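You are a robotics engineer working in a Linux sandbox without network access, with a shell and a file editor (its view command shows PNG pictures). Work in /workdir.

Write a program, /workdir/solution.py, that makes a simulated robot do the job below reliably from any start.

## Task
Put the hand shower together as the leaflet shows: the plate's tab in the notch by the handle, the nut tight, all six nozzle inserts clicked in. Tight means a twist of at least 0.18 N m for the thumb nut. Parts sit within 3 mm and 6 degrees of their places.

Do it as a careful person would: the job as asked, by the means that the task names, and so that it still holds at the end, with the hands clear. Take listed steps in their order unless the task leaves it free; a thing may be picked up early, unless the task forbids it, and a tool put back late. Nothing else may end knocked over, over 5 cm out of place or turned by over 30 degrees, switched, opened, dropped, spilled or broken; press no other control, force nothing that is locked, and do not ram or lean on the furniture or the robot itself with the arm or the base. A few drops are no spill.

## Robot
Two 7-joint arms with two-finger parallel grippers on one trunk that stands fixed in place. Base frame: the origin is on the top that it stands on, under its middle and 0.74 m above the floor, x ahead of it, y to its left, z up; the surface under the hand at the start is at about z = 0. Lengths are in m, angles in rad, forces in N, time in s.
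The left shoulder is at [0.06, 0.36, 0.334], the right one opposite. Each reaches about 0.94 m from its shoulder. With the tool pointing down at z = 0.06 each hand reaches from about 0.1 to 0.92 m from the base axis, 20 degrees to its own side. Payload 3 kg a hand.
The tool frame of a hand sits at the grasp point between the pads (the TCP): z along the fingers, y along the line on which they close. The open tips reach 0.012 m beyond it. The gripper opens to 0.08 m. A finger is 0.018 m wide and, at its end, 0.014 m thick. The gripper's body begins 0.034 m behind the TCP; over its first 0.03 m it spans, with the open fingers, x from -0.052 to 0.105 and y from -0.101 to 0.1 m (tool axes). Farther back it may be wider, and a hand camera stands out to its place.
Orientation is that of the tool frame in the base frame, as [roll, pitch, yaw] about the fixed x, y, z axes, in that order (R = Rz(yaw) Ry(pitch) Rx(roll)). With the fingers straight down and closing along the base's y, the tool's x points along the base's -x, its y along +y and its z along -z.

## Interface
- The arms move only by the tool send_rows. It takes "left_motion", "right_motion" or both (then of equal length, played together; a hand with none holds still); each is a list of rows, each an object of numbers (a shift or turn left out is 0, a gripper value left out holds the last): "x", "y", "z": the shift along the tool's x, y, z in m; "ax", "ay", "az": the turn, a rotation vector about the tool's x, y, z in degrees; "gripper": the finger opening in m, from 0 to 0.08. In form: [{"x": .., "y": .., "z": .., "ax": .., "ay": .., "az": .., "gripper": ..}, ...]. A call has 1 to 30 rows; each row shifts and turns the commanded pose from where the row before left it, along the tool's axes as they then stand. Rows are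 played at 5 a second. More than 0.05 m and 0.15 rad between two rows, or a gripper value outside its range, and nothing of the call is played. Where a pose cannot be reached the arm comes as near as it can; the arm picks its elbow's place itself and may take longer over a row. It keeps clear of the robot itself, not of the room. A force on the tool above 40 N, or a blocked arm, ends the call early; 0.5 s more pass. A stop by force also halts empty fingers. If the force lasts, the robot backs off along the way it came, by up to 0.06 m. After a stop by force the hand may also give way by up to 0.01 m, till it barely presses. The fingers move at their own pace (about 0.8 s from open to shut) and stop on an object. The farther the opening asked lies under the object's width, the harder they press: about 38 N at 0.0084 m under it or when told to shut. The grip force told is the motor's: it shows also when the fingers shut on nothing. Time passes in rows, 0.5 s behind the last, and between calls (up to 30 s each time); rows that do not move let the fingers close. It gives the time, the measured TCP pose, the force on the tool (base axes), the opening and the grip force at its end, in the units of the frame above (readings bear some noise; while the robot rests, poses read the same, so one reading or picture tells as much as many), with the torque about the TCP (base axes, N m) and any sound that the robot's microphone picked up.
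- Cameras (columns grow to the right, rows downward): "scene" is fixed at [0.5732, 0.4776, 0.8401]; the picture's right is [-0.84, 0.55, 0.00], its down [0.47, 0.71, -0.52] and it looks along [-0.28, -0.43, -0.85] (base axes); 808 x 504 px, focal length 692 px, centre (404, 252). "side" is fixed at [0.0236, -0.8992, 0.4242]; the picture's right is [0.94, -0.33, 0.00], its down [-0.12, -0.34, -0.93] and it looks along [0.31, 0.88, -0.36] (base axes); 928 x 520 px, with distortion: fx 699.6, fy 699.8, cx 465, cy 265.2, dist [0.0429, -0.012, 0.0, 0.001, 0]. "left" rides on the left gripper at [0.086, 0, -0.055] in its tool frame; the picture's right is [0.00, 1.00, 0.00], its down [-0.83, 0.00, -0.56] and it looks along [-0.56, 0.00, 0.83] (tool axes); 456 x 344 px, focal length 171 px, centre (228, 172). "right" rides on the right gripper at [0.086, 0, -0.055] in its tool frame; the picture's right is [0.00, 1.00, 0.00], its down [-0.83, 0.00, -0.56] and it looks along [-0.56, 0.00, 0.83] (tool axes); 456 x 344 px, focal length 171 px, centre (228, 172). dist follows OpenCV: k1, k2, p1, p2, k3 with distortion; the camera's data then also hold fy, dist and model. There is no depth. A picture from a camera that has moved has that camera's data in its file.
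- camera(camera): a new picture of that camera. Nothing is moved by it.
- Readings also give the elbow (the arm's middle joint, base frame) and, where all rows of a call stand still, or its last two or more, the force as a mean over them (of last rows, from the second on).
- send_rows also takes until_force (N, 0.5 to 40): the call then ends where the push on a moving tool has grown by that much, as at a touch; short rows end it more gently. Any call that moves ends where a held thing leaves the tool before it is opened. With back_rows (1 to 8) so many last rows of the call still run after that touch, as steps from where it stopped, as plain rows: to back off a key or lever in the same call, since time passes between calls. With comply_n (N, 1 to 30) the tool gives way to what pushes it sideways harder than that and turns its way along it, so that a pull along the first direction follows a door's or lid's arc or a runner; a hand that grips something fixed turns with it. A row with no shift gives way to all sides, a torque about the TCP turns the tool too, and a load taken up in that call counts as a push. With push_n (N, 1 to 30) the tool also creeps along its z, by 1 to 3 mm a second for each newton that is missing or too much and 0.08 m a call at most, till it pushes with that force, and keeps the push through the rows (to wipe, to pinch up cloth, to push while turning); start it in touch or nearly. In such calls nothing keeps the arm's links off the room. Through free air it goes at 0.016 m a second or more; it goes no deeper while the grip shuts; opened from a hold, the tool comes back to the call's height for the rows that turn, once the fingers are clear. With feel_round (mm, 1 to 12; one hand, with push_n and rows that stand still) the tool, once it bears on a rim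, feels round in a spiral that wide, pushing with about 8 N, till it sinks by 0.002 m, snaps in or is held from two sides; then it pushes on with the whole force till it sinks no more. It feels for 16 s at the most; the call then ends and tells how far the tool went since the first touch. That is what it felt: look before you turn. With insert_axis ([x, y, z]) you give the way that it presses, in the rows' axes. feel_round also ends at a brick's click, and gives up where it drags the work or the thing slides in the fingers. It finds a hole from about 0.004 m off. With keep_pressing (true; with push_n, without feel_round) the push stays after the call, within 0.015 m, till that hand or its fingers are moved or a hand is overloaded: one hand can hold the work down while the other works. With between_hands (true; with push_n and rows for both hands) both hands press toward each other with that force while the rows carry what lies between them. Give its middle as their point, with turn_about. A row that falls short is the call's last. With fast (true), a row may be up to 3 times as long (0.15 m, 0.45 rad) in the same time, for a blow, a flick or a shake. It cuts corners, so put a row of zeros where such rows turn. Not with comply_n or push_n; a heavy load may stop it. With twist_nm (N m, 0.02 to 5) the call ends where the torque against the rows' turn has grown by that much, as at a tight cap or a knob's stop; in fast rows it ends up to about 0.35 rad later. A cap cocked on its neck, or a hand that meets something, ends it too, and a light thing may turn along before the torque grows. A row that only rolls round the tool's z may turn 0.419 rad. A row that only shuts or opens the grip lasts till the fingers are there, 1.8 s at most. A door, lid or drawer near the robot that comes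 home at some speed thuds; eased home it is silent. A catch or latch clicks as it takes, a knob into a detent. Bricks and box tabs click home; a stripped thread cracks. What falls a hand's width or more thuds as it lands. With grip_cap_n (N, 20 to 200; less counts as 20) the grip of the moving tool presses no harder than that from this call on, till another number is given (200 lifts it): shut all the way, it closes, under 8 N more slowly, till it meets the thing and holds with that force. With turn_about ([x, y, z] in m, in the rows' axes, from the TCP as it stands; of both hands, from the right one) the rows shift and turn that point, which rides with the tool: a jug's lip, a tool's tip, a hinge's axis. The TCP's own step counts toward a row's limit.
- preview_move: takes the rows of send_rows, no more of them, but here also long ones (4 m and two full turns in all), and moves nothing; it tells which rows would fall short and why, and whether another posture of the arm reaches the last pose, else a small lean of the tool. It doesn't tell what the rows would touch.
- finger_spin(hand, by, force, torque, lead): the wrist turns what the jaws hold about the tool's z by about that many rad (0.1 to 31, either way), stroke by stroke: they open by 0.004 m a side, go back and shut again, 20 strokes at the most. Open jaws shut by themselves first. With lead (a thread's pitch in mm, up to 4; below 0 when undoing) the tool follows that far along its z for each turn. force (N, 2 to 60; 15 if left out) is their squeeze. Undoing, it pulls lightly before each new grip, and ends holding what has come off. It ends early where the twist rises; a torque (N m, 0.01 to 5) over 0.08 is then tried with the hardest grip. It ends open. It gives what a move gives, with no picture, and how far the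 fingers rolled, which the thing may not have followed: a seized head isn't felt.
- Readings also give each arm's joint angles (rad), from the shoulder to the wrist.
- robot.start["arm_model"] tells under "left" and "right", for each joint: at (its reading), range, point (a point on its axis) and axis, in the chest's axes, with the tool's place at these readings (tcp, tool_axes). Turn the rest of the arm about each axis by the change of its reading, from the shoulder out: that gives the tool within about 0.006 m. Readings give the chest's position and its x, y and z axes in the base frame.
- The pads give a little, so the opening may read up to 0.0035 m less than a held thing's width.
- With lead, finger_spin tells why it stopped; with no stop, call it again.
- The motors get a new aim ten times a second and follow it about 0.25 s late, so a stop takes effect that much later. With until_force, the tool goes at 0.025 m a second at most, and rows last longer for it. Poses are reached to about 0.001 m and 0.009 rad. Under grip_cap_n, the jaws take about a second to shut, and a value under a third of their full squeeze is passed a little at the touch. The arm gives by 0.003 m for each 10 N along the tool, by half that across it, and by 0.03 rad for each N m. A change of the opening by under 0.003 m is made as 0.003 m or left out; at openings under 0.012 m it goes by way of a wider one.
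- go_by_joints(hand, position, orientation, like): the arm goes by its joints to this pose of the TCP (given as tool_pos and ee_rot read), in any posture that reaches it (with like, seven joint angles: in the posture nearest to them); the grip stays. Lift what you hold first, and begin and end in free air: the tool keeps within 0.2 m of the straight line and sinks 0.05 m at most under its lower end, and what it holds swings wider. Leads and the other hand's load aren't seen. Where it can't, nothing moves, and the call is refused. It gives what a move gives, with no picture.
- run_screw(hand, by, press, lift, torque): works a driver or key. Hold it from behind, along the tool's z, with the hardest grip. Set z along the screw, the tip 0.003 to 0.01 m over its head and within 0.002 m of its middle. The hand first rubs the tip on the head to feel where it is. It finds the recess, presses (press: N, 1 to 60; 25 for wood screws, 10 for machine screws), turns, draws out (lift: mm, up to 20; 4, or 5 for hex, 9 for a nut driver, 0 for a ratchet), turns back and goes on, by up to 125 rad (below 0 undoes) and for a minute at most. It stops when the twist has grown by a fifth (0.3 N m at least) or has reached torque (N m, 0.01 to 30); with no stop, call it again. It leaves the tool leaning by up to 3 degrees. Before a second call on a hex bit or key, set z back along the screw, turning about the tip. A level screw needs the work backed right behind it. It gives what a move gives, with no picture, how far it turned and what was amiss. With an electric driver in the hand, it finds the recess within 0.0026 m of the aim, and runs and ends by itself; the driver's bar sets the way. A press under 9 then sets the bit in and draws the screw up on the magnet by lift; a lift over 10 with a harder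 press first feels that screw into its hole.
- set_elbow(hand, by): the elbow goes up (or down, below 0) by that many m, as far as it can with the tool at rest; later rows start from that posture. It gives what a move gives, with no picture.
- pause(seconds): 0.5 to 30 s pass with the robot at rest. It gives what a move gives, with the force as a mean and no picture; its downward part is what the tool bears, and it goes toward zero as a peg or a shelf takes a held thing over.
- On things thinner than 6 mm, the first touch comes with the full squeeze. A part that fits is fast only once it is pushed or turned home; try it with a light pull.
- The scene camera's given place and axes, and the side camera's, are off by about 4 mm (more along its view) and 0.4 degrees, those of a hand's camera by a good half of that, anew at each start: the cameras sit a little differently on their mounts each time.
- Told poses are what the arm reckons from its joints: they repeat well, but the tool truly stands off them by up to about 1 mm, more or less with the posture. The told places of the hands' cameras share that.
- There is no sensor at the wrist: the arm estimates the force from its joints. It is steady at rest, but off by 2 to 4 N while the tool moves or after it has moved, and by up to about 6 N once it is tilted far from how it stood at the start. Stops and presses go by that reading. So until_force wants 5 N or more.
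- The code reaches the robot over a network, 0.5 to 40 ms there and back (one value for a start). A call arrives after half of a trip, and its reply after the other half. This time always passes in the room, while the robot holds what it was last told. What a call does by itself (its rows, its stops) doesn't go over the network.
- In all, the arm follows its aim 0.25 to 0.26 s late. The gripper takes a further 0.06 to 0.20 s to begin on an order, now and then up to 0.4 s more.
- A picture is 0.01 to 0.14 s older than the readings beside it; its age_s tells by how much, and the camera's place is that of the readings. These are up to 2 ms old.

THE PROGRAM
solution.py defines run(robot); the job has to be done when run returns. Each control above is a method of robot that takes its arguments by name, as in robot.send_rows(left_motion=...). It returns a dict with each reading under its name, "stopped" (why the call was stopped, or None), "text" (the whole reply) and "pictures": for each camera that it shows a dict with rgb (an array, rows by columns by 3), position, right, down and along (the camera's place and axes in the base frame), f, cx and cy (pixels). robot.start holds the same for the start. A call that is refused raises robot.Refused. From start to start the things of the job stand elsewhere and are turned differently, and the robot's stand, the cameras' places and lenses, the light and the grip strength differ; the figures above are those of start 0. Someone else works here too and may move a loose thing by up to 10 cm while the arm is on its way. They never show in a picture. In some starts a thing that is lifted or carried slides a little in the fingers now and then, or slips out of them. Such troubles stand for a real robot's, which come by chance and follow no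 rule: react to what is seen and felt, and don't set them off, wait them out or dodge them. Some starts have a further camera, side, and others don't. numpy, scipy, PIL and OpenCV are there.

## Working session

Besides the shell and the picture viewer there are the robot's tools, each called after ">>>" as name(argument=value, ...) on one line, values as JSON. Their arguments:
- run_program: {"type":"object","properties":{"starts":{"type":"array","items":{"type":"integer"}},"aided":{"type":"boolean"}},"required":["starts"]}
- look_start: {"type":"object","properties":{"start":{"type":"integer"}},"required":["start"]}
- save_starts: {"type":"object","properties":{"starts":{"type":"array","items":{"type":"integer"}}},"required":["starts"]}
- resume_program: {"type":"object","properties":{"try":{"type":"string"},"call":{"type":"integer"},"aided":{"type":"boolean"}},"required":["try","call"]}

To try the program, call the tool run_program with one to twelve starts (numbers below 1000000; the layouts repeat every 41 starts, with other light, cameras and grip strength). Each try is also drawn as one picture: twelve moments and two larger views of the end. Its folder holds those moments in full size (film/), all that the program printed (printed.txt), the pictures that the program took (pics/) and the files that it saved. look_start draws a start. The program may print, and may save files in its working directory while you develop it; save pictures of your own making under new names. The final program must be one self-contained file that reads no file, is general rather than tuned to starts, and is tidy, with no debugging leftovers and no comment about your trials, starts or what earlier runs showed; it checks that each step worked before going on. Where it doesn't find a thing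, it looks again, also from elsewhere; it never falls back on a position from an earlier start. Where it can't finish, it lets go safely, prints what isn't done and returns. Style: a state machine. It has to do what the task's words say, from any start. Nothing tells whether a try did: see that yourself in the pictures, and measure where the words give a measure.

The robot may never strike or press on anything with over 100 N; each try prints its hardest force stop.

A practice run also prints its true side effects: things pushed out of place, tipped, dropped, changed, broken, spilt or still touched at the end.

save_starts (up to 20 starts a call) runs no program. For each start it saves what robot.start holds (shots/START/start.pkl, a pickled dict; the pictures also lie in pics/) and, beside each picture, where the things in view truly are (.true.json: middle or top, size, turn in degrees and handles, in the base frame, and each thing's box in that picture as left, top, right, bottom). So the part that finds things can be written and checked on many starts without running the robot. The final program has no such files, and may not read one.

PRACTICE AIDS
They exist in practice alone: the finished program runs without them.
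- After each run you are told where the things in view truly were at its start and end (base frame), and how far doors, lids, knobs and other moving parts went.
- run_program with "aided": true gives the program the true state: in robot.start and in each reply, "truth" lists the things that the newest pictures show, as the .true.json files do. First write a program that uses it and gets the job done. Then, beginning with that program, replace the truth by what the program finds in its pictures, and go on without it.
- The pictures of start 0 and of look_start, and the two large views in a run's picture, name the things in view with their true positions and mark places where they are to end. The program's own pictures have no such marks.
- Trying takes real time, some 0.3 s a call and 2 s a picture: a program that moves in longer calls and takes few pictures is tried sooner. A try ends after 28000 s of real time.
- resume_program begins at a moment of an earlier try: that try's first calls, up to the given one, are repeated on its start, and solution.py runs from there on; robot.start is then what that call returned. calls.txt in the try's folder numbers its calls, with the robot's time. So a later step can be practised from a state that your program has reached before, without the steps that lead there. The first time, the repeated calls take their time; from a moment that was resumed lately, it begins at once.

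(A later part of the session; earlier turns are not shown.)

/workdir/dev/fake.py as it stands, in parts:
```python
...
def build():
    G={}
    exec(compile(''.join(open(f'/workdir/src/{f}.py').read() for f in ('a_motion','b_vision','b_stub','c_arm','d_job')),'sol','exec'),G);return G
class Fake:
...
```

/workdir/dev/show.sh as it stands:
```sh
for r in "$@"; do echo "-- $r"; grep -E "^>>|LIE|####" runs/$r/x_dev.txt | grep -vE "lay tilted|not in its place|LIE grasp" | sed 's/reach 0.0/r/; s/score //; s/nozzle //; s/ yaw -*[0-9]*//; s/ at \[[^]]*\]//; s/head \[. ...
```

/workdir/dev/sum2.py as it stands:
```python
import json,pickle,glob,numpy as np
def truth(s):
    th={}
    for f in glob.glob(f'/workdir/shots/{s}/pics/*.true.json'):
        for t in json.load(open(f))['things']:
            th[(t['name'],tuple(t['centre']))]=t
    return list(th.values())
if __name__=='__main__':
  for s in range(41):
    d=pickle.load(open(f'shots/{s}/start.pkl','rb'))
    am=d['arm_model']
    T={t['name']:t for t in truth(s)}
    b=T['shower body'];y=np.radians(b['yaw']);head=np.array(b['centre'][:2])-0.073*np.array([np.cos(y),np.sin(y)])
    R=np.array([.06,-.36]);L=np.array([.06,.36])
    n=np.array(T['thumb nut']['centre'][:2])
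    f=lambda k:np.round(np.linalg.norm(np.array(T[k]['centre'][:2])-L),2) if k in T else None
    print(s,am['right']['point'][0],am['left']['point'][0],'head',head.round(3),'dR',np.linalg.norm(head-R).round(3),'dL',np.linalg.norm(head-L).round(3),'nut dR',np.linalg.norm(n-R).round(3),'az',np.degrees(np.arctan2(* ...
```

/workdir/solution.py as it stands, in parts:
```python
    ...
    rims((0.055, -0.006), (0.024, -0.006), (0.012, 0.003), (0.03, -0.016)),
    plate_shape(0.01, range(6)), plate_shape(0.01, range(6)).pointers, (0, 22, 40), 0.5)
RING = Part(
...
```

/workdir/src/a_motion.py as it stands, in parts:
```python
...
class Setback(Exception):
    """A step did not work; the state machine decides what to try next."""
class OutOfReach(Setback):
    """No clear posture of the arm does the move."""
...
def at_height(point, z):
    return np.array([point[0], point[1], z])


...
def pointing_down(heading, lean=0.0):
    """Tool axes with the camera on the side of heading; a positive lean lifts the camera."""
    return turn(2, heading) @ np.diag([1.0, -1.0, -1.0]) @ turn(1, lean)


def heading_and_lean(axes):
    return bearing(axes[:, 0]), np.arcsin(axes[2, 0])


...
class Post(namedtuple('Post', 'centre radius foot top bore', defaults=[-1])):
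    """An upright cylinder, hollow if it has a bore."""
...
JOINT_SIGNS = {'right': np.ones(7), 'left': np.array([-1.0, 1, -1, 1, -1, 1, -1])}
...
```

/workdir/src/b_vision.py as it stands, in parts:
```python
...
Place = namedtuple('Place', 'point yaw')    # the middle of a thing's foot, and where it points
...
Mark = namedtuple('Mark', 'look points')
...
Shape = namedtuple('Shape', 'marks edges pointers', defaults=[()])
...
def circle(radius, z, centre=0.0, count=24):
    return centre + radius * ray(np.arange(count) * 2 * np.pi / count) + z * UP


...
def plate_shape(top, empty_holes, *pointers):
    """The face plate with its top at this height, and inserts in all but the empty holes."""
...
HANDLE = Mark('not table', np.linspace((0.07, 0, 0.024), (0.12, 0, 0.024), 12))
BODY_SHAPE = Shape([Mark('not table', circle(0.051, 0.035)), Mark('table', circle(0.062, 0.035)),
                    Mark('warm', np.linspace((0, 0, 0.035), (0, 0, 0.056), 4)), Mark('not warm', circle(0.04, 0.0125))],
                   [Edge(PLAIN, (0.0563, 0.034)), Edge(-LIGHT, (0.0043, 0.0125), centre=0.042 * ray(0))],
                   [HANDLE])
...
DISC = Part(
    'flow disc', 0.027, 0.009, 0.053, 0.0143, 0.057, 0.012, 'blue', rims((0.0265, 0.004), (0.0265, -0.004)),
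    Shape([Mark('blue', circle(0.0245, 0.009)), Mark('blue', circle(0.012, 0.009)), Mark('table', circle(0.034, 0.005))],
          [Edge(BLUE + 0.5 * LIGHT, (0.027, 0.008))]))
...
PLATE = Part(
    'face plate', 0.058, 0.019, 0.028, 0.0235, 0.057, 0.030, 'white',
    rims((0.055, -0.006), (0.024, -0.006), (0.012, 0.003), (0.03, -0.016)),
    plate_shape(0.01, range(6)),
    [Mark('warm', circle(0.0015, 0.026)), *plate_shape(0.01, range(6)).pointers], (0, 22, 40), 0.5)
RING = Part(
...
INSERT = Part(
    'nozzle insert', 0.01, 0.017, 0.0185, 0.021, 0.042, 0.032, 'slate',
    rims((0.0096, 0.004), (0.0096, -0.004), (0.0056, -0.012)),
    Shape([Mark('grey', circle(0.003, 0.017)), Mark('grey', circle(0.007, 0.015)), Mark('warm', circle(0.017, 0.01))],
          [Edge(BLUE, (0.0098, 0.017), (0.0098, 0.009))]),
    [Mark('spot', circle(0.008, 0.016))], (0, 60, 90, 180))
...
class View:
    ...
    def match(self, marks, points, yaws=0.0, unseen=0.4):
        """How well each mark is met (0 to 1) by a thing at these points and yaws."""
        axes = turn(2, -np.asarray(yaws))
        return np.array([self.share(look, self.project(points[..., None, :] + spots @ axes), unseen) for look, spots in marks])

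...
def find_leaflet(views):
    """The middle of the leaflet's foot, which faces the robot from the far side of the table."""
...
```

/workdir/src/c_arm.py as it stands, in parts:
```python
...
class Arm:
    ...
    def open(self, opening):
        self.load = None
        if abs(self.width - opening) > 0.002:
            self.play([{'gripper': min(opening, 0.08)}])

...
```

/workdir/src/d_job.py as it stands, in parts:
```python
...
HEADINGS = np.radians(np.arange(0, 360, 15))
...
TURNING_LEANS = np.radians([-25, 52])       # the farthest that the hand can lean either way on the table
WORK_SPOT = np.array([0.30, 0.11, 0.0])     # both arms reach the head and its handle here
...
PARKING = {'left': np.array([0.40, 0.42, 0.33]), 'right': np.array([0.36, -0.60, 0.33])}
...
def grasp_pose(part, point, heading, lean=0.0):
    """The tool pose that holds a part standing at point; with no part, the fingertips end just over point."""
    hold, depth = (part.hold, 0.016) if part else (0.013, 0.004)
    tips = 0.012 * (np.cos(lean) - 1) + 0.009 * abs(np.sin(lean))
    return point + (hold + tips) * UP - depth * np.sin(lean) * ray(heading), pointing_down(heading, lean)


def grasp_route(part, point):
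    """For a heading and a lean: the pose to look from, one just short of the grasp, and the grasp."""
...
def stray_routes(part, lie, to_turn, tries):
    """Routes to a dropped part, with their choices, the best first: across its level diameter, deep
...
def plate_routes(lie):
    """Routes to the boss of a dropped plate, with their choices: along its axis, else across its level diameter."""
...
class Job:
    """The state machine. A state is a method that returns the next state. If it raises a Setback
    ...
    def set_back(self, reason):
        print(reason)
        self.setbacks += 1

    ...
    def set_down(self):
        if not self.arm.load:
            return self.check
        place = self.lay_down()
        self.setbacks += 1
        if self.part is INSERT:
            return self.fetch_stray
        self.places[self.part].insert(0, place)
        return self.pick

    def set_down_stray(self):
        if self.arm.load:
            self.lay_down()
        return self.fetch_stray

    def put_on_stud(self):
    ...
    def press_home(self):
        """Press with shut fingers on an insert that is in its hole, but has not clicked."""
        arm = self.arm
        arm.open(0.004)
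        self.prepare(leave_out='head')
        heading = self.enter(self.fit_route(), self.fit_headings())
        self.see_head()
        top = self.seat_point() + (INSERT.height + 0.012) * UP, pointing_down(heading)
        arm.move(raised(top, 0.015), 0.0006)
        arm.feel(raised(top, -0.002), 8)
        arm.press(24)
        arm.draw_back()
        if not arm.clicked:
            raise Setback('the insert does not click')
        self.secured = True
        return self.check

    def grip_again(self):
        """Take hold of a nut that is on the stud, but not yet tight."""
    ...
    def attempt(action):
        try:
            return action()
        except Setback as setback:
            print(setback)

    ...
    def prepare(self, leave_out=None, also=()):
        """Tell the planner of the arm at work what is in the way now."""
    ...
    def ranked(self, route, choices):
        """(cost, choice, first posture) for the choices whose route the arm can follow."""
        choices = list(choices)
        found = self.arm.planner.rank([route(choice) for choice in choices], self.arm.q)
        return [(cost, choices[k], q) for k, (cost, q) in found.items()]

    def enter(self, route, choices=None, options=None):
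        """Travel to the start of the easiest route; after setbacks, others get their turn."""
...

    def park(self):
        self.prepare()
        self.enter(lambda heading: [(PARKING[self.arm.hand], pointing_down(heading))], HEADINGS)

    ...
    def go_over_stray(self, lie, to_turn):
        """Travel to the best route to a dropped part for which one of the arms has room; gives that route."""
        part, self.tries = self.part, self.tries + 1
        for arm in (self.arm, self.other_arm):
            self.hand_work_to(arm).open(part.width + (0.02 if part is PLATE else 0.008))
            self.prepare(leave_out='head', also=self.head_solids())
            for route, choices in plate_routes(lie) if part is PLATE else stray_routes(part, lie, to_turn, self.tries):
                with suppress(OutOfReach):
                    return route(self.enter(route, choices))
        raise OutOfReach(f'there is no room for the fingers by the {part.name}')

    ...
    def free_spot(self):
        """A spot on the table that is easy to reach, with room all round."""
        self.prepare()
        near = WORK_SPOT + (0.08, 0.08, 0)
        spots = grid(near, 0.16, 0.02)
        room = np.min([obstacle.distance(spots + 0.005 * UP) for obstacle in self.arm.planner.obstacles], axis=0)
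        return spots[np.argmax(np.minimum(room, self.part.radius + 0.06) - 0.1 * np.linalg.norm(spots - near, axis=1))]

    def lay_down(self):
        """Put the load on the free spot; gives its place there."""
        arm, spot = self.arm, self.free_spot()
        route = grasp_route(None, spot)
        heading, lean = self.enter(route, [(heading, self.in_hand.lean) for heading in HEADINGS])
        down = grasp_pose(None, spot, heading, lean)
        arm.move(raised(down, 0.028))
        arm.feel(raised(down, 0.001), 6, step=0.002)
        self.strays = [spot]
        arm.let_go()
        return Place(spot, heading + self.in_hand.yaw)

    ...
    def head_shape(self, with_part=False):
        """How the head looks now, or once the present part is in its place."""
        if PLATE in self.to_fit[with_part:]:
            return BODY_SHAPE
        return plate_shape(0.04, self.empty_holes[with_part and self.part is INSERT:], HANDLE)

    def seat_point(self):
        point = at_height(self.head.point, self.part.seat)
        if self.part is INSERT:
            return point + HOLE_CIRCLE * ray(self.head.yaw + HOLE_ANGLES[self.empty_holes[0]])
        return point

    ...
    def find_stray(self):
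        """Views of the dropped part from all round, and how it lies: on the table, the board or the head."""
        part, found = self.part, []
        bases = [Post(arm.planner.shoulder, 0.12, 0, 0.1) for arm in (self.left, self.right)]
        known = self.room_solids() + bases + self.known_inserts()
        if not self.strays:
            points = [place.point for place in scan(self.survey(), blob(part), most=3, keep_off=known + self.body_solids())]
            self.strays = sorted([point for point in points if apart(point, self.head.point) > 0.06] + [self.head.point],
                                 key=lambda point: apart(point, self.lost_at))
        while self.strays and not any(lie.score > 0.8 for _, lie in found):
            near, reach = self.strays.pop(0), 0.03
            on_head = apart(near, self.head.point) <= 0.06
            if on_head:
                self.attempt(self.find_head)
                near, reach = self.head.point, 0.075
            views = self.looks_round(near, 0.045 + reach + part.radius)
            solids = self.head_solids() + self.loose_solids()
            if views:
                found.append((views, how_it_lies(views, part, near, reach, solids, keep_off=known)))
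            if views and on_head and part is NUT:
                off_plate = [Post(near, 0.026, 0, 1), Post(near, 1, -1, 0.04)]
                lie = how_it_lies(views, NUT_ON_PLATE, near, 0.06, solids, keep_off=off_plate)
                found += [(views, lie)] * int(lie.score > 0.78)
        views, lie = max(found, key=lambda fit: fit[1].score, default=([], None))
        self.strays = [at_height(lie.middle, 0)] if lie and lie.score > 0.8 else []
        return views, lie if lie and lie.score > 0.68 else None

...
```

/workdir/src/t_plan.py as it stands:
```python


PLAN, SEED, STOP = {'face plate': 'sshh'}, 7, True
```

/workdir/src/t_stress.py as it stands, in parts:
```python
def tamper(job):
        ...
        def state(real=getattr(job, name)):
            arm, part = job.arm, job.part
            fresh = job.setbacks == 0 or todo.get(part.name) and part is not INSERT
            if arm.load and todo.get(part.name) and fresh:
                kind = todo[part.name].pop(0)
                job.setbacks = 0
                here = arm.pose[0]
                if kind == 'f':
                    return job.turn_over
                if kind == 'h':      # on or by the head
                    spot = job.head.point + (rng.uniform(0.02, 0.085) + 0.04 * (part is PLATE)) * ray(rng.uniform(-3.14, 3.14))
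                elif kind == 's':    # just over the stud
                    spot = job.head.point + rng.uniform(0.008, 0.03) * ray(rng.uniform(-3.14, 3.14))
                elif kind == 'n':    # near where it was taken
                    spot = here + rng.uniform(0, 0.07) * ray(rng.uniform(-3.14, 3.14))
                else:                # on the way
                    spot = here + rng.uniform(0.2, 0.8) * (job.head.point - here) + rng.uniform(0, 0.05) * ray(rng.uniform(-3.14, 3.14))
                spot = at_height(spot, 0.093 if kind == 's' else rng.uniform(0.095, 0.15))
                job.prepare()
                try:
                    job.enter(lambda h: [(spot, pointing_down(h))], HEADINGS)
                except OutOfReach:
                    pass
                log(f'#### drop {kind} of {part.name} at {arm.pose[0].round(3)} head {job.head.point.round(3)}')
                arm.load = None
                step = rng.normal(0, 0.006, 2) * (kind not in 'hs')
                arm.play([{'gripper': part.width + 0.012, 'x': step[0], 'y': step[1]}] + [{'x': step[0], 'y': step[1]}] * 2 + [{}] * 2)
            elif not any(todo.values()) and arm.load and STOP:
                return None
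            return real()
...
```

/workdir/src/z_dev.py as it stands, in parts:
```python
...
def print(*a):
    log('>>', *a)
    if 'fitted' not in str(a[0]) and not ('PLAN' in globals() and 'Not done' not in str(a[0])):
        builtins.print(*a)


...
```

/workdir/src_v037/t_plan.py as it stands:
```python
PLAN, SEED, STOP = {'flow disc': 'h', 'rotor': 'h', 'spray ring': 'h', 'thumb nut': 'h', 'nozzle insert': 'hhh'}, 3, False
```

```bash
cd /workdir; python3 - <<'E'
p='src/b_vision.py';s=open(p).read()
s=s.replace("plate_shape(0.01, range(6)),\n    [Mark('warm', circle(0.0015, 0.026)), *plate_shape(0.01, range(6)).pointers], (0, 22, 40), 0.5)","plate_shape(0.01, range(6)), plate_shape(0.01, range(6)).pointers, (0, 22, 40), 0.5)")
s=s.replace("BODY_SHAPE = Shape(","STUD = Mark('warm', circle(0.0015, 0.056))\nBODY_SHAPE = Shape(")
open(p,'w').write(s)
p='src/d_job.py';s=open(p).read()
s=s.replace("""            return BODY_SHAPE
        return plate_shape(0.04""","""            return BODY_SHAPE
        if self.part is PLATE:
            return plate_shape(0.04, self.empty_holes, HANDLE, STUD)
        return plate_shape(0.04""")
open(p,'w').write(s)
E
grep -n "def head_shape" -A9 src/d_job.py; printf "\n\nPLAN, SEED, STOP = {'face plate': 's', 'nozzle insert': 'sshss'}, 7, False\n" > src/t_plan.py; python3 - <<'E'
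p='/workdir/src/t_stress.py';s=open(p).read()
s=s.replace("spot = job.head.point + rng.uniform(0.008, 0.03) * ray","spot = job.seat_point() + rng.uniform(0.003 if part is INSERT else 0.008, 0.03) * ray")
open(p,'w').write(s)
E
bash dev/mk.sh dev "t_plan.py t_stress.py"
```

```text
639:    def head_shape(self, with_part=False):
640-        """How the head looks now, or once the present part is in its place."""
641-        if PLATE in self.to_fit[with_part:]:
642-            return BODY_SHAPE
643-        if self.part is PLATE:
644-            return plate_shape(0.04, self.empty_holes, HANDLE, STUD)
645-        return plate_shape(0.04, self.empty_holes[with_part and self.part is INSERT:], HANDLE)
646-
647-    def seat_point(self):
648-        point = at_height(self.head.point, self.part.seat)
```

>>> run_program(starts=[5,17,27], aided=true)

```text
start 5: the program ran to its end; ended at 1917 s after 1543 calls; force stops 0; side effects: none; picture: runs/043_start5/film.png
truly, at the start (base frame, m): shower body middle [0.233, -0.307, 0.028], turned -85.0 degrees; flow disc middle [0.258, -0.046, 0.005], turned -105.0 degrees; rotor middle [0.113, 0.033, 0.006], turned -76.0 degrees; face plate middle [0.402, 0.017, 0.01], turned -86.0 degrees; spray ring middle [0.221, 0.071, 0.004], turned -105.0 degrees; nozzle insert middle [0.349, -0.375, 0.015], turned -90.0 degrees; nozzle insert middle [0.349, -0.43, 0.015], turned -90.0 degrees; nozzle insert middle [0.349, -0.485, 0.015], turned -90.0 degrees; nozzle insert middle [0.401, -0.375, 0.015], turned -90.0 degrees; nozzle insert middle [0.401, -0.43, 0.015], turned -90.0 degrees; nozzle insert middle [0.401, -0.485, 0.015], turned -90.0 degrees; thumb nut middle [0.122, -0.49, 0.006], turned -108.0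 degrees; leaflet middle [0.586, -0.193, 0.133], turned -91.0 degrees
truly, at the end (base frame, m): shower body middle [0.289, 0.036, 0.028], turned -97.0 degrees; flow disc middle [0.298, 0.109, 0.017], turned -161.0 degrees; rotor middle [0.298, 0.109, 0.027], turned -157.0 degrees; face plate middle [0.297, 0.105, 0.04], turned -97.0 degrees; spray ring middle [0.298, 0.11, 0.044], turned -89.0 degrees; nozzle insert middle [0.336, 0.104, 0.041], turned -53.0 degrees; nozzle insert middle [0.313, 0.074, 0.041], turned 155.0 degrees; nozzle insert middle [0.283, 0.144, 0.041], turned -124.0 degrees; nozzle insert middle [0.321, 0.139, 0.041], turned -69.0 degrees; nozzle insert middle [0.275, 0.079, 0.04], turned -9.0 degrees; nozzle insert middle [0.26, 0.113, 0.041], turned -160.0 degrees; thumb nut middle [0.298, 0.108, 0.055], turned 142.0 degrees

start 17: the program ran to its end; ended at 714 s after 583 calls; force stops 0; side effects: none; picture: runs/043_start17/film.png
truly, at the start (base frame, m): shower body middle [0.252, -0.285, 0.028], turned -85.0 degrees; flow disc middle [0.236, -0.053, 0.005], turned -116.0 degrees; rotor middle [0.169, -0.038, 0.006], turned -81.0 degrees; face plate middle [0.367, -0.008, 0.01], turned -72.0 degrees; spray ring middle [0.168, 0.08, 0.004], turned -91.0 degrees; nozzle insert middle [0.349, -0.425, 0.015], turned -90.0 degrees; nozzle insert middle [0.349, -0.48, 0.015], turned -90.0 degrees; nozzle insert middle [0.349, -0.535, 0.015], turned -90.0 degrees; nozzle insert middle [0.401, -0.425, 0.015], turned -90.0 degrees; nozzle insert middle [0.401, -0.48, 0.015], turned -90.0 degrees; nozzle insert middle [0.401, -0.535, 0.015], turned -90.0 degrees; thumb nut middle [0.165, -0.564, 0.006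], turned -126.0 degrees; leaflet middle [0.579, -0.187, 0.133], turned -88.0 degrees
truly, at the end (base frame, m): shower body middle [0.291, 0.036, 0.028], turned -100.0 degrees; flow disc middle [0.303, 0.107, 0.017], turned -177.0 degrees; rotor middle [0.304, 0.107, 0.027], turned -126.0 degrees; face plate middle [0.303, 0.105, 0.04], turned -99.0 degrees; spray ring middle [0.304, 0.109, 0.044], turned 178.0 degrees; nozzle insert middle [0.329, 0.074, 0.049], turned 101.0 degrees; nozzle insert middle [0.349, -0.48, 0.015], turned -90.0 degrees; nozzle insert middle [0.349, -0.535, 0.015], turned -90.0 degrees; nozzle insert middle [0.401, -0.425, 0.015], turned -90.0 degrees; nozzle insert middle [0.401, -0.48, 0.015], turned -90.0 degrees; nozzle insert middle [0.401, -0.535, 0.015], turned -90.0 degrees; thumb nut middle [0.304, 0.108, 0.055], turned 86.0 degrees
Not done: nozzle insert, nozzle insert, nozzle insert, nozzle insert, nozzle insert, nozzle insert

start 27: the program ran to its end; ended at 1266 s after 1053 calls; force stops 0; side effects: none; picture: runs/043_start27/film.png
truly, at the start (base frame, m): shower body middle [0.208, -0.148, 0.028], turned -66.0 degrees; flow disc middle [0.25, 0.041, 0.005], turned -85.0 degrees; rotor middle [0.234, 0.231, 0.006], turned -74.0 degrees; face plate middle [0.339, 0.154, 0.01], turned -85.0 degrees; spray ring middle [0.266, 0.309, 0.004], turned -93.0 degrees; nozzle insert middle [0.349, -0.225, 0.015], turned -90.0 degrees; nozzle insert middle [0.349, -0.28, 0.015], turned -90.0 degrees; nozzle insert middle [0.349, -0.335, 0.015], turned -90.0 degrees; nozzle insert middle [0.401, -0.225, 0.015], turned -90.0 degrees; nozzle insert middle [0.401, -0.28, 0.015], turned -90.0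 degrees; nozzle insert middle [0.401, -0.335, 0.015], turned -90.0 degrees; thumb nut middle [0.255, -0.341, 0.006], turned -76.0 degrees; leaflet middle [0.58, 0.049, 0.133], turned -85.0 degrees
truly, at the end (base frame, m): shower body middle [0.273, 0.047, 0.028], turned -120.0 degrees; flow disc middle [0.309, 0.11, 0.017], turned 177.0 degrees; rotor middle [0.309, 0.11, 0.027], turned 37.0 degrees; face plate middle [0.308, 0.107, 0.04], turned -120.0 degrees; spray ring middle [0.31, 0.11, 0.044], turned 24.0 degrees; nozzle insert middle [0.342, 0.129, 0.041], turned 46.0 degrees; nozzle insert middle [0.31, 0.072, 0.041], turned 164.0 degrees; nozzle insert middle [0.349, -0.335, 0.015], turned -90.0 degrees; nozzle insert middle [0.315, 0.257, 0.01], turned 60.0 degrees; nozzle insert middle [0.343, 0.091, 0.041], turned 45.0 degrees; nozzle insert middle [0.401, -0.335, 0.015], turned -90.0 degrees; thumb nut middle [0.309, 0.11, 0.055], turned -180.0 degrees
Not done: nozzle insert, nozzle insert, nozzle insert
```

```bash
cd /workdir; N=300 bash dev/show.sh 043_start5 043_start17 043_start27 | cut -c1-100 | grep -vE "(disc|rotor|ring|nut) fitted| 0\.[456][0-9] tilt" | head -90
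```

```text
-- 043_start5
>> set_down: the rotor left the fingers
 LIE 18+4 orange r3 0.90 tilt 0 | true off [-1 1 -1] tilt 0 h 404
#### drop s of face plate 
>> the shower head is not in sight
 LIE 50+3 white r75 0.80 tilt 22 | true off [-7 0 1] tilt 23 h 21
>> fetch_stray: the fingers do not get round the face plate
>> the shower head is not in sight
 LIE 72+3 white r75 0.92 tilt 19 | true off [-4 0 -8] tilt 23 h 46
>> set_down_stray: the face plate left the fingers
 LIE 76+3 white r75 0.81 tilt 0 | true off [149 425 -31] tilt 0 h 449
>> fetch_stray: no grip on the face plate: 0.008 apart
 LIE 80+3 white r75 0.80 tilt 0 | true off [149 424 -31] tilt 0 h 449
>> fetch_stray: no grip on the face plate: 0.008 apart
 LIE 84+3 white r75 0.81 tilt 0 | true off [149 424 -31] tilt 0 h 449
>> fetch_stray: no grip on the face plate: 0.008 apart
 LIE 88+3 white r75 0.78 tilt 3 | true off [148 425 -33] tilt 0 h 448
>> fetch_stray: no grip on the face plate: 0.008 apart
 LIE 96+3 white r75 0.80 tilt 3 | true off [146 425 -34] tilt 0 h 448
>> fetch_stray: no grip on the face plate: 0.008 apart
 LIE 100+2 white r75 0.79 tilt 3 | true off [143 425 -32] tilt 0 h 449
>> fetch_stray: no grip on the face plate: 0.008 apart
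 LIE 107+2 white r75 0.79 tilt 3 | true off [145 424 -31] tilt 0 h 448
 LIE 109+4 white r3 0.95 tilt 0 | true off [ 0 -3 -7] tilt 0 h 448
>> face plate fitted
#### drop s of insert 
 LIE 147+4 slate r75 0.74 tilt 0 | true off [ 1 1 -3] tilt 0 h 52
 LIE 163+4 slate r3 0.91 tilt 0 | true off [ 1 1 -4] tilt 0 h 130
>> insert fitted
#### drop s of insert 
 LIE 177+4 slate r3 0.71 tilt 0 | true off [ 1 1 -3] tilt 0 h 48
 LIE 186+4 slate r75 0.74 tilt 0 | true off [ 1 2 -3] tilt 0 h 48
 LIE 194+4 slate r3 0.90 tilt 0 | true off [ 0 1 -4] tilt 0 h 129
>> insert fitted
#### drop h of insert 
 LIE 213+4 slate r3 0.88 tilt 180 | true off [0 2 5] tilt 180 h 198
 LIE 217+4 slate r3 0.88 tilt 180 | true off [0 2 5] tilt 180 h 129
 LIE 221+4 slate r3 0.89 tilt 60 | true off [-2 4 -2] tilt 60 h 131
 LIE 225+4 slate r3 0.92 tilt 0 | true off [ 0 1 -4] tilt 0 h 127
>> insert fitted
#### drop s of insert 
 LIE 239+4 slate r3 0.77 tilt 0 | true off [ 0 1 -3] tilt 0 h 56
 LIE 256+4 slate r3 0.91 tilt 0 | true off [ 0 1 -4] tilt 0 h 128
>> insert fitted
#### drop s of insert 
 LIE 270+4 slate r3 0.72 tilt 30 | true off [ 0 0 -4] tilt 0 h 42
 LIE 275+4 slate r75 0.74 tilt 90 | true off [ 3 -1 -1] tilt 0 h 42
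 LIE 287+4 slate r3 0.90 tilt 0 | true off [ 0 1 -3] tilt 0 h 132
>> insert fitted
>> The hand shower is put together.
-- 043_start17
#### drop s of face plate 
>> the shower head is not in sight
 LIE 41+4 white r75 0.89 tilt 19 | true off [ 1 -3 -7] tilt 23 h 45
 LIE 45+4 white r3 0.95 tilt 0 | true off [ 3 2 -6] tilt 0 h 426
>> put_on_stud: the left arm finds no way there
>> face plate fitted
#### drop s of insert 
>> press_home: the insert does not click
>> Not done: insert, nozzle insert, nozzle insert, nozzle insert, nozzle insert, nozzle insert
-- 043_start27
#### drop s of face plate 
>> the shower head is not in sight
 LIE 41+4 white r75 0.90 tilt 20 | true off [ 0 -2 -6] tilt 23 h 49
 LIE 45+4 white r3 0.93 tilt 0 | true off [ 2 -1 -7] tilt 0 h 287
>> face plate fitted
#### drop s of insert 
>> insert fitted
#### drop s of insert 
 LIE 95+4 slate r75 0.80 tilt 141 | true off [-1 -3 0] tilt 0 h 44
 LIE 103+4 slate r3 0.88 tilt 0 | true off [ 1 0 -4] tilt 0 h 120
>> insert fitted
#### drop h of insert 
 LIE 119+4 slate r3 0.72 tilt 0 | true off [ 0 0 -3] tilt 0 h 53
 LIE 128+4 slate r75 0.73 tilt 0 | true off [ 1 0 -3] tilt 0 h 53
 LIE 136+4 slate r3 0.89 tilt 0 | true off [ 1 -1 -4] tilt 0 h 124
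>> insert fitted
#### drop s of insert 
 LIE 150+4 slate r3 0.87 tilt 60 | true off [ 4 0 -2] tilt 60 h 106
>> fetch_stray: no grip on the insert: 0.000 apart
 LIE 154+4 slate r3 0.89 tilt 59 | true off [ 4 0 -2] tilt 60 h 106
 LIE 158+4 slate r3 0.90 tilt 60 | true off [-3 0 -2] tilt 60 h 128
 LIE 162+4 slate r3 0.88 tilt 60 | true off [ 2 -4 -2] tilt 60 h 128
 LIE 166+4 slate r3 0.87 tilt 61 | true off [ 3 1 -2] tilt 60 h 132
 LIE 170+4 slate r3 0.86 tilt 90 | true off [-1 3 0] tilt 90 h 126
>> set_down_stray: the right arm finds no way there
>> the right arm finds no way there
>> Not done: insert, nozzle insert, nozzle insert
```

```bash
cd /workdir; sed -n '/LIE 150+4/,$p' runs/043_start27/x_dev.txt | grep -E "LIE|refused|>>" | sed 's/  */ /g' | uniq | cut -c1-210 | head -24; grep -B3 -A3 "put_on_stud: the left arm finds no way" runs/043_start17/x_dev.txt | sed 's/  */ /g'| cut -c1-200
```

```text
 LIE 150+4 slate reach 0.03 score 0.87 at [321 215 11] tilt 60 yaw 187 | true off [ 4 0 -2] tilt 60 from head 106
 LIE grasp heading -173 lean -25 off [ 6. -0. -19.] radial 83
>> fetch_stray: no grip on the nozzle insert: the fingers are 0.000 apart
 LIE 154+4 slate reach 0.03 score 0.89 at [321 215 11] tilt 59 yaw -170 | true off [ 4 0 -2] tilt 60 from head 106
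 LIE grasp heading -120 lean 0 off [ 0. 0. -4.] radial 83
>> the nozzle insert lay tilted by 59 degrees
 LIE 158+4 slate reach 0.03 score 0.90 at [361 228 11] tilt 60 yaw -19 | true off [-3 0 -2] tilt 60 from head 128
 LIE grasp heading -75 lean 0 off [ 0. 0. -4.] radial 66
>> the nozzle insert lay tilted by 60 degrees
 LIE 162+4 slate reach 0.03 score 0.88 at [357 231 11] tilt 60 yaw 114 | true off [ 2 -4 -2] tilt 60 from head 128
 LIE grasp heading -60 lean 0 off [ 0. 0. -4.] radial 68
>> the nozzle insert lay tilted by 60 degrees
 LIE 166+4 slate reach 0.03 score 0.87 at [361 229 11] tilt 61 yaw -146 | true off [ 3 1 -2] tilt 60 from head 132
 LIE grasp heading -60 lean 0 off [ 0. 0. -4.] radial 66
>> the nozzle insert lay tilted by 61 degrees
 LIE 170+4 slate reach 0.03 score 0.86 at [365 220 10] tilt 90 yaw -56 | true off [-1 3 0] tilt 90 from head 126
 LIE grasp heading -56 lean -25 off [-1. -0. -7.] radial 62
>> the nozzle insert lay tilted by 90 degrees
>> set_down_stray: the right arm finds no way there
>> the right arm finds no way there
>> Not done: nozzle insert, nozzle insert, nozzle insert
 refused go_by_joints it found no way there; nothing moved left from [-1.09 0.49 -0.12 1.82 0.1 0.84 -0.34] to [-1.05 0.52 -0.21 1.75 0.13 0.88 -0.28] [ 0.2953 -0.2425 0.1694] [ 0.277 -0.266 0.18 ] lo
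 refused go_by_joints it found no way there; nothing moved left from [-1.09 0.5 -0.14 1.79 0.1 0.85 -0.3 ] to [-1.05 0.52 -0.21 1.75 0.13 0.88 -0.28] [ 0.2865 -0.2542 0.1752] [ 0.277 -0.266 0.18 ] loa
 refused go_by_joints it found no way there; nothing moved left from [-1.09 0.51 -0.15 1.78 0.1 0.86 -0.28] to [-1.05 0.52 -0.21 1.75 0.13 0.88 -0.28] [ 0.2818 -0.2595 0.1774] [ 0.277 -0.266 0.18 ] lo
>> put_on_stud: the left arm finds no way there
== put_on_stud face plate t=232.2 cpu=22 turns=0.00
 refused go_by_joints it found no way there; nothing moved left from [-1.09 0.51 -0.15 1.78 0.1 0.86 -0.28] to [-1.1 0.52 -0.16 1.75 0.1 0.88 -0.26] [ 0.2818 -0.2595 0.1774] [ 0.277 -0.266 0.18 ] load
 refused go_by_joints it found no way there; nothing moved left from [-1.09 0.51 -0.15 1.78 0.1 0.86 -0.28] to [-1.1 0.51 -0.15 1.76 0.1 0.87 -0.27] [ 0.2818 -0.2595 0.1774] [ 0.28 -0.263 0.179] load 
--
 refused go_by_joints it found no way there; nothing moved left from [-1.1 0.51 -0.15 1.77 0.11 0.87 -0.28] to [-1.1 0.51 -0.15 1.76 0.1 0.87 -0.27] [ 0.2795 -0.2616 0.1784] [ 0.28 -0.263 0.179] load 
 refused go_by_joints it found no way there; nothing moved left from [-1.1 0.51 -0.15 1.77 0.11 0.87 -0.28] to [-1.1 0.51 -0.15 1.76 0.1 0.87 -0.27] [ 0.2796 -0.2616 0.1786] [ 0.28 -0.263 0.179] load 
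 refused go_by_joints it found no way there; nothing moved left from [-1.1 0.51 -0.15 1.77 0.11 0.87 -0.28] to [-1.1 0.51 -0.15 1.76 0.1 0.87 -0.27] [ 0.2796 -0.2616 0.1785] [ 0.28 -0.263 0.179] load 
>> put_on_stud: the left arm finds no way there
== put_on_stud face plate t=235.9 cpu=22 turns=0.00
== set_down face plate t=235.9 cpu=22 turns=0.00
 note left send_rows {'until_force': 6} 243.1 [0.3803 0.1896 0.0237] [-1.1, -0.2, -0.3] w 0.0282 ["stopped in row 12 (left hand): the force on the tool changed by as much as was asked; the commanded p
```

```bash
cd /workdir/dev; sed -n 1,40p fake.py | cut -c1-170; ls ../shots | head -3; ls ../shots | wc -l
```

```text
# kinematic stand-in for the robot, to exercise planning and the state machine offline
import sys,time,io,contextlib,traceback;sys.path.insert(0,'/workdir/dev')
from sum2 import truth
import pickle,numpy as np
def build():
    G={}
    exec(compile(''.join(open(f'/workdir/src/{f}.py').read() for f in ('a_motion','b_vision','b_stub','c_arm','d_job')),'sol','exec'),G);return G
class Fake:
    class Refused(Exception):pass
    def __init__(s,G,n):
        n0,n=n,n%41;s.G=G;d=pickle.load(open(f'/workdir/shots/{n}/start.pkl','rb'));s.start=d
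        s.T=[dict(t) for t in truth(n)]
        if not any(t['name']=='flow disc' for t in s.T): s.T.append(dict(name='flow disc',centre=[.13,-.05,.005],yaw=0,tilt=0,foot_top_z=[0,.009]))
        ins=[t for t in s.T if t['name']=='nozzle insert']
        if len(ins)<6:
            s.T=[t for t in s.T if t not in ins];x=min(t['centre'][0] for t in ins) if ins else .349;y=max(t['centre'][1] for t in ins) if ins else -.3
            s.T+=[dict(name='nozzle insert',centre=[x+.052*i,y-.055*j,.015],yaw=0,tilt=0,foot_top_z=[.006,.023]) for i in(0,1) for j in(0,1,2)]
        if n0>40:
            rng=np.random.default_rng(n0);RAD={'flow disc':.027,'rotor':.014,'face plate':.056,'spray ring':.02,'thumb nut':.017,'shower body':.13,'nozzle insert':.04}
            for t in s.T:
                if t['name'] in('nozzle insert','leaflet'):continue
                for k in range(50):
                    a=rng.uniform(0,6.3);c=np.array(t['centre'])+rng.uniform(.03,.1)*np.array([np.cos(a),np.sin(a),0])
                    lf=[u for u in s.T if u['name']=='leaflet'][0]
                    if all(np.hypot(*(c-u['centre'])[:2])>RAD[t['name']]+RAD[u['name']]+.02 for u in s.T if u is not t and u['name'] in RAD) and c[0]>.08 and c[0]+min(RAD
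                        t['centre']=c;break
        s.P={h:G['Planner'](h,d['arm_model'][h]) for h in('left','right')}
        s.q={h:np.array(d[h+'_joint angles'])*G['JOINT_SIGNS'][h] for h in s.P};s.w={h:.08 for h in s.P};s.held={h:None for h in s.P};s.t=0;s.shut=dict(left=0,right=0);s.
    def reply(s,text='',stopped=None):
        r=dict(t=round(s.t,1),text=text,stopped=stopped);s.calls+=1
        for h in s.P:
            p,R=s.P[h].tool_pose(s.q[h]);r[h+'_tool_pos']=p;r[h+'_ee_rot']=s.G['Rotation'].from_matrix(R).as_euler('xyz');r[h+'_width']=s.w[h];r[h+'_joint angles']=s.q[h]
        return r
    def setq(s,h,q):
        p0,R0=s.P[h].tool_pose(s.q[h]);s.q[h]=q;s.hist.append((h,q));p,R=s.P[h].tool_pose(q);t=s.held[h]
        if t and not(t['name']=='thumb nut' and t.get('on')):
            group=[t]
            if t['name']=='spray ring' and t.get('on'): group=[u for u in s.T if u.get('on') or u['name']=='shower body']
            for u in group:
                c0=np.array(u['centre']);c=p+R@R0.T@(c0-p0) if len(group)==1 else c0+(p-p0)*[1,1,0];u['centre']=c;u['foot_top_z']=[z+c[2]-c0[2] for z in u['foot_top_z']]
0
1
10
44
```

```bash
cd /workdir/dev; cat > k17.py <<'E'
import os;os.environ['OMP_NUM_THREADS']='1'
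from fake import *
from multiprocessing import Pool
G=build();globals().update({k:v for k,v in G.items() if not k.startswith('__')})
XS=[.2,.26,.32,.38,.44];YS=[.27,.21,.15,.05,-.05,-.15]
def one(n):
    F=Fake(G,n);J=Job(F);G['TRUTH'][:]=F.T
    v=G['View'](None,0);J.leaflet=find_leaflet([v]);J.head=Place(WORK_SPOT,np.radians(-100));J.to_fit=[INSERT]*3;J.empty_holes=[3,4,5]
    J.arm=J.left;J.prepare();r=J.ranked(lambda h:[(PARKING['left'],pointing_down(h))],HEADINGS);J.left.readings['left_joint angles']=r[0][2]*JOINT_SIGNS['left']
    J.arm=J.right;J.left.readings['right_width']=.027;J.prepare();M=np.zeros((len(XS),len(YS),2))
    for i,x in enumerate(XS):
        for j,y in enumerate(YS):
            R=grasp_route(None,np.array([x,y,0]));ok=np.zeros((2,24),bool)
            for k in(0,1):
                for _,(h,l),_ in J.ranked(R,[(h,TURNING_LEANS[k]) for h in HEADINGS]): ok[k,int(round(np.degrees(h)/15))]=1
            M[i,j]=(ok[0]|np.roll(ok[1],12)).mean(),ok.any(1).all()
    return M,J.leaflet
with Pool(2) as P: R=P.map(one,[0,8,12,22,27,14])
for (M,l),n in zip(R,[0,8,12,22,27,14]):
    print(n,l.point.round(2),' | '.join(' '.join('%3d'%(100*a*b) for a,b in row) for row in M))
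E
timeout 560 python3 k17.py
```

```text
0 [ 0.46 -0.12  0.  ]  29   0  20  25  66  54 |  41   0   0   0   0  83 |  54  33   0   0  50  87 |  62  45  29   0  41  75 |  62  70  20   0  20  29
8 [ 0.51 -0.25  0.  ]  29   0  16  25  66  50 |  41   0   0   0   0  79 |  54  33   0   0  50  87 |  62  50  37  37  66  95 |  62  83  62  66  54  45
12 [ 0.5  -0.29  0.  ]  29   0  16  25  66  58 |  41   0   0   0   0  83 |  54  33   0   0  50  87 |  62  50  37  37  66  95 |  62  83  62  75  87  54
22 [ 0.48 -0.04  0.  ]  29   0  16  25  66  54 |  41   0   0   0   0  83 |   0  33   0   0  50  87 |  58  37  12   0  50  87 |  29  29   0   0  33  37
27 [0.48 0.04 0.  ]  29   0  25  25  66  58 |  41   0   0   0   0  83 |   0  33   0   0  50  87 |  50  29  20  20  62  95 |  25  16   0  12  37  45
14 [ 0.47 -0.11  0.  ]  29   0  20  25  66  54 |  41   0   0   0   0  83 |  54  33   0   0  50  87 |  62  45  37  16  45  70 |  62  79  33   0  29  29
```

```bash
cd /workdir; python3 - <<'E'
p='src/d_job.py';s=open(p).read()
def rep(a,b):
    global s
    assert s.count(a)==1,(s.count(a),a)
    s=s.replace(a,b)
rep("""        if self.arm.load:
            self.lay_down()
        return self.fetch_stray
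""","""        if not self.arm.load:
            return self.check
        self.lay_down()
        return self.fetch_stray
""")
rep("""        if not arm.clicked:
            raise Setback('the insert does not click')
        self.secured = True
""","""        if not arm.clicked:
            self.set_back('the insert does not click')
            self.strays = [self.head.point]
            return self.fetch_stray
        self.secured = True
""")
rep("""            for route, choices in plate_routes(lie) if part is PLATE else stray_routes(part, lie, to_turn, self.tries):
                with suppress(OutOfReach):
                    return route(self.enter(route, choices))
""","""            with suppress(OutOfReach):
                return self.enter_first(plate_routes(lie) if part is PLATE else stray_routes(part, lie, to_turn, self.tries))
""")
rep("""    def park(self):""","""    def enter_first(self, routes):
        \"\"\"Travel to the start of the first of these routes that has a choice in reach; gives its poses.\"\"\"
        for route, choices in routes:
            with suppress(OutOfReach):
                return route(self.enter(route, choices))
        raise OutOfReach(f'the {self.arm.hand} arm finds no way there')

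    def park(self):""")
rep("""        route = grasp_route(None, spot)
        heading, lean = self.enter(route, [(heading, self.in_hand.lean) for heading in HEADINGS])
        down = grasp_pose(None, spot, heading, lean)
""","""        leans = self.in_hand.lean * np.array([1, 0.7, 0])
        down = self.enter_first((grasp_route(None, spot), product(HEADINGS, [lean])) for lean in leans)[-1]
""")
rep("return Place(spot, heading + self.in_hand.yaw)","return Place(spot, heading_and_lean(down[1])[0] + self.in_hand.yaw)")
rep("        near = WORK_SPOT + (0.08, 0.08, 0)\n","        near = WORK_SPOT + ((0.06, -0.24, 0) if self.part is INSERT else (0.08, 0.08, 0))\n")
rep("""            if on_head:
                self.attempt(self.find_head)
                near, reach = self.head.point, 0.075
""","""            if on_head:
                view = self.attempt(self.find_head)
                near, reach = self.head.point, 0.075
                if part is PLATE and view and view.match(DISC.shape.marks[:1], at_height(near, DISC.seat)) > 0.8:
                    known.append(Post(near, 0.04, 0, 1))    # the disc shows, so the plate is not over it
""")
open(p,'w').write(s)
E
printf "\n\nPLAN, SEED, STOP = {'nozzle insert': 'shswns'}, 7, False\n" > src/t_plan.py; bash dev/mk.sh dev "t_plan.py t_stress.py"; bash dev/fk.sh 0 9
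```

```text
0 2 4 6 8 1 3 5 7 9 
```

>>> run_program(starts=[17,27,33], aided=true)

```text
start 17: the program ran to its end; ended at 1323 s after 995 calls; force stops 0; side effects: none; picture: runs/044_start17/film.png
truly, at the start (base frame, m): shower body middle [0.252, -0.285, 0.028], turned -85.0 degrees; flow disc middle [0.236, -0.053, 0.005], turned -116.0 degrees; rotor middle [0.169, -0.038, 0.006], turned -81.0 degrees; face plate middle [0.367, -0.008, 0.01], turned -72.0 degrees; spray ring middle [0.168, 0.08, 0.004], turned -91.0 degrees; nozzle insert middle [0.349, -0.425, 0.015], turned -90.0 degrees; nozzle insert middle [0.349, -0.48, 0.015], turned -90.0 degrees; nozzle insert middle [0.349, -0.535, 0.015], turned -90.0 degrees; nozzle insert middle [0.401, -0.425, 0.015], turned -90.0 degrees; nozzle insert middle [0.401, -0.48, 0.015], turned -90.0 degrees; nozzle insert middle [0.401, -0.535, 0.015], turned -90.0 degrees; thumb nut middle [0.165, -0.564, 0.006], turned -126.0 degrees; leaflet middle [0.579, -0.187, 0.133], turned -88.0 degrees
truly, at the end (base frame, m): shower body middle [0.289, 0.048, 0.028], turned -98.0 degrees; flow disc middle [0.299, 0.121, 0.017], turned -175.0 degrees; rotor middle [0.299, 0.121, 0.027], turned -142.0 degrees; face plate middle [0.299, 0.117, 0.04], turned -97.0 degrees; spray ring middle [0.3, 0.121, 0.044], turned -180.0 degrees; nozzle insert middle [0.276, 0.09, 0.041], turned -18.0 degrees; nozzle insert middle [0.284, 0.156, 0.041], turned -167.0 degrees; nozzle insert middle [0.337, 0.116, 0.041], turned 116.0 degrees; nozzle insert middle [0.314, 0.085, 0.041], turned 26.0 degrees; nozzle insert middle [0.262, 0.125, 0.041], turned 106.0 degrees; nozzle insert middle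 [0.322, 0.151, 0.041], turned -54.0 degrees; thumb nut middle [0.299, 0.12, 0.055], turned 80.0 degrees

start 27: the program ran to its end; ended at 1251 s after 1028 calls; force stops 1, the hardest at 40 N; side effects: none; picture: runs/044_start27/film.png
truly, at the start (base frame, m): shower body middle [0.208, -0.148, 0.028], turned -66.0 degrees; flow disc middle [0.25, 0.041, 0.005], turned -85.0 degrees; rotor middle [0.234, 0.231, 0.006], turned -74.0 degrees; face plate middle [0.339, 0.154, 0.01], turned -85.0 degrees; spray ring middle [0.266, 0.309, 0.004], turned -93.0 degrees; nozzle insert middle [0.349, -0.225, 0.015], turned -90.0 degrees; nozzle insert middle [0.349, -0.28, 0.015], turned -90.0 degrees; nozzle insert middle [0.349, -0.335, 0.015], turned -90.0 degrees; nozzle insert middle [0.401, -0.225, 0.015], turned -90.0 degrees; nozzle insert middle [0.401, -0.28, 0.015], turned -90.0 degrees; nozzle insert middle [0.401, -0.335, 0.015], turned -90.0 degrees; thumb nut middle [0.255, -0.341, 0.006], turned -76.0 degrees; leaflet middle [0.58, 0.049, 0.133], turned -85.0 degrees
truly, at the end (base frame, m): shower body middle [0.266, 0.036, 0.028], turned -116.0 degrees; flow disc middle [0.297, 0.102, 0.017], turned -179.0 degrees; rotor middle [0.297, 0.102, 0.027], turned 57.0 degrees; face plate middle [0.297, 0.099, 0.04], turned -115.0 degrees; spray ring middle [0.298, 0.102, 0.044], turned -21.0 degrees; nozzle insert middle [0.301, 0.065, 0.041], turned 17.0 degrees; nozzle insert middle [0.264, 0.118, 0.041], turned -160.0 degrees; nozzle insert middle [0.329, 0.124, 0.041], turned 174.0 degrees; nozzle insert middle [0.333, 0.086, 0.041], turned 98.0 degrees; nozzle insert middle [0.267, 0.081, 0.041], turned 175.0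 degrees; nozzle insert middle [0.295, 0.14, 0.041], turned -81.0 degrees; thumb nut middle [0.298, 0.102, 0.055], turned 142.0 degrees

start 33: the program ran to its end; ended at 1753 s after 1421 calls; force stops 1, the hardest at 40 N; side effects: none; picture: runs/044_start33/film.png
truly, at the start (base frame, m): shower body middle [0.229, -0.266, 0.028], turned -91.0 degrees; flow disc middle [0.186, -0.044, 0.005], turned -70.0 degrees; rotor middle [0.274, -0.042, 0.006], turned -75.0 degrees; face plate middle [0.378, -0.048, 0.01], turned -81.0 degrees; spray ring middle [0.221, 0.075, 0.004], turned -54.0 degrees; nozzle insert middle [0.349, -0.425, 0.015], turned -90.0 degrees; nozzle insert middle [0.349, -0.48, 0.015], turned -90.0 degrees; nozzle insert middle [0.349, -0.535, 0.015], turned -90.0 degrees; nozzle insert middle [0.401, -0.425, 0.015], turned -90.0 degrees; nozzle insert middle [0.401, -0.48, 0.015], turned -90.0 degrees; nozzle insert middle [0.401, -0.535, 0.015], turned -90.0 degrees; thumb nut middle [0.227, -0.524, 0.006], turned -107.0 degrees; leaflet middle [0.592, -0.263, 0.133], turned -86.0 degrees
truly, at the end (base frame, m): shower body middle [0.299, 0.046, 0.028], turned -94.0 degrees; flow disc middle [0.303, 0.118, 0.017], turned -119.0 degrees; rotor middle [0.303, 0.118, 0.027], turned -123.0 degrees; face plate middle [0.303, 0.115, 0.04], turned -93.0 degrees; spray ring middle [0.303, 0.119, 0.044], turned -115.0 degrees; nozzle insert middle [0.282, 0.087, 0.041], turned -123.0 degrees; nozzle insert middle [0.286, 0.153, 0.041], turned 108.0 degrees; nozzle insert middle [0.341, 0.116, 0.04], turned 53.0 degrees; nozzle insert middle [0.32, 0.085, 0.041], turned 60.0 degrees; nozzle insert middle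 [0.265, 0.121, 0.041], turned -105.0 degrees; nozzle insert middle [0.324, 0.151, 0.041], turned 89.0 degrees; thumb nut middle [0.303, 0.119, 0.055], turned 114.0 degrees
```

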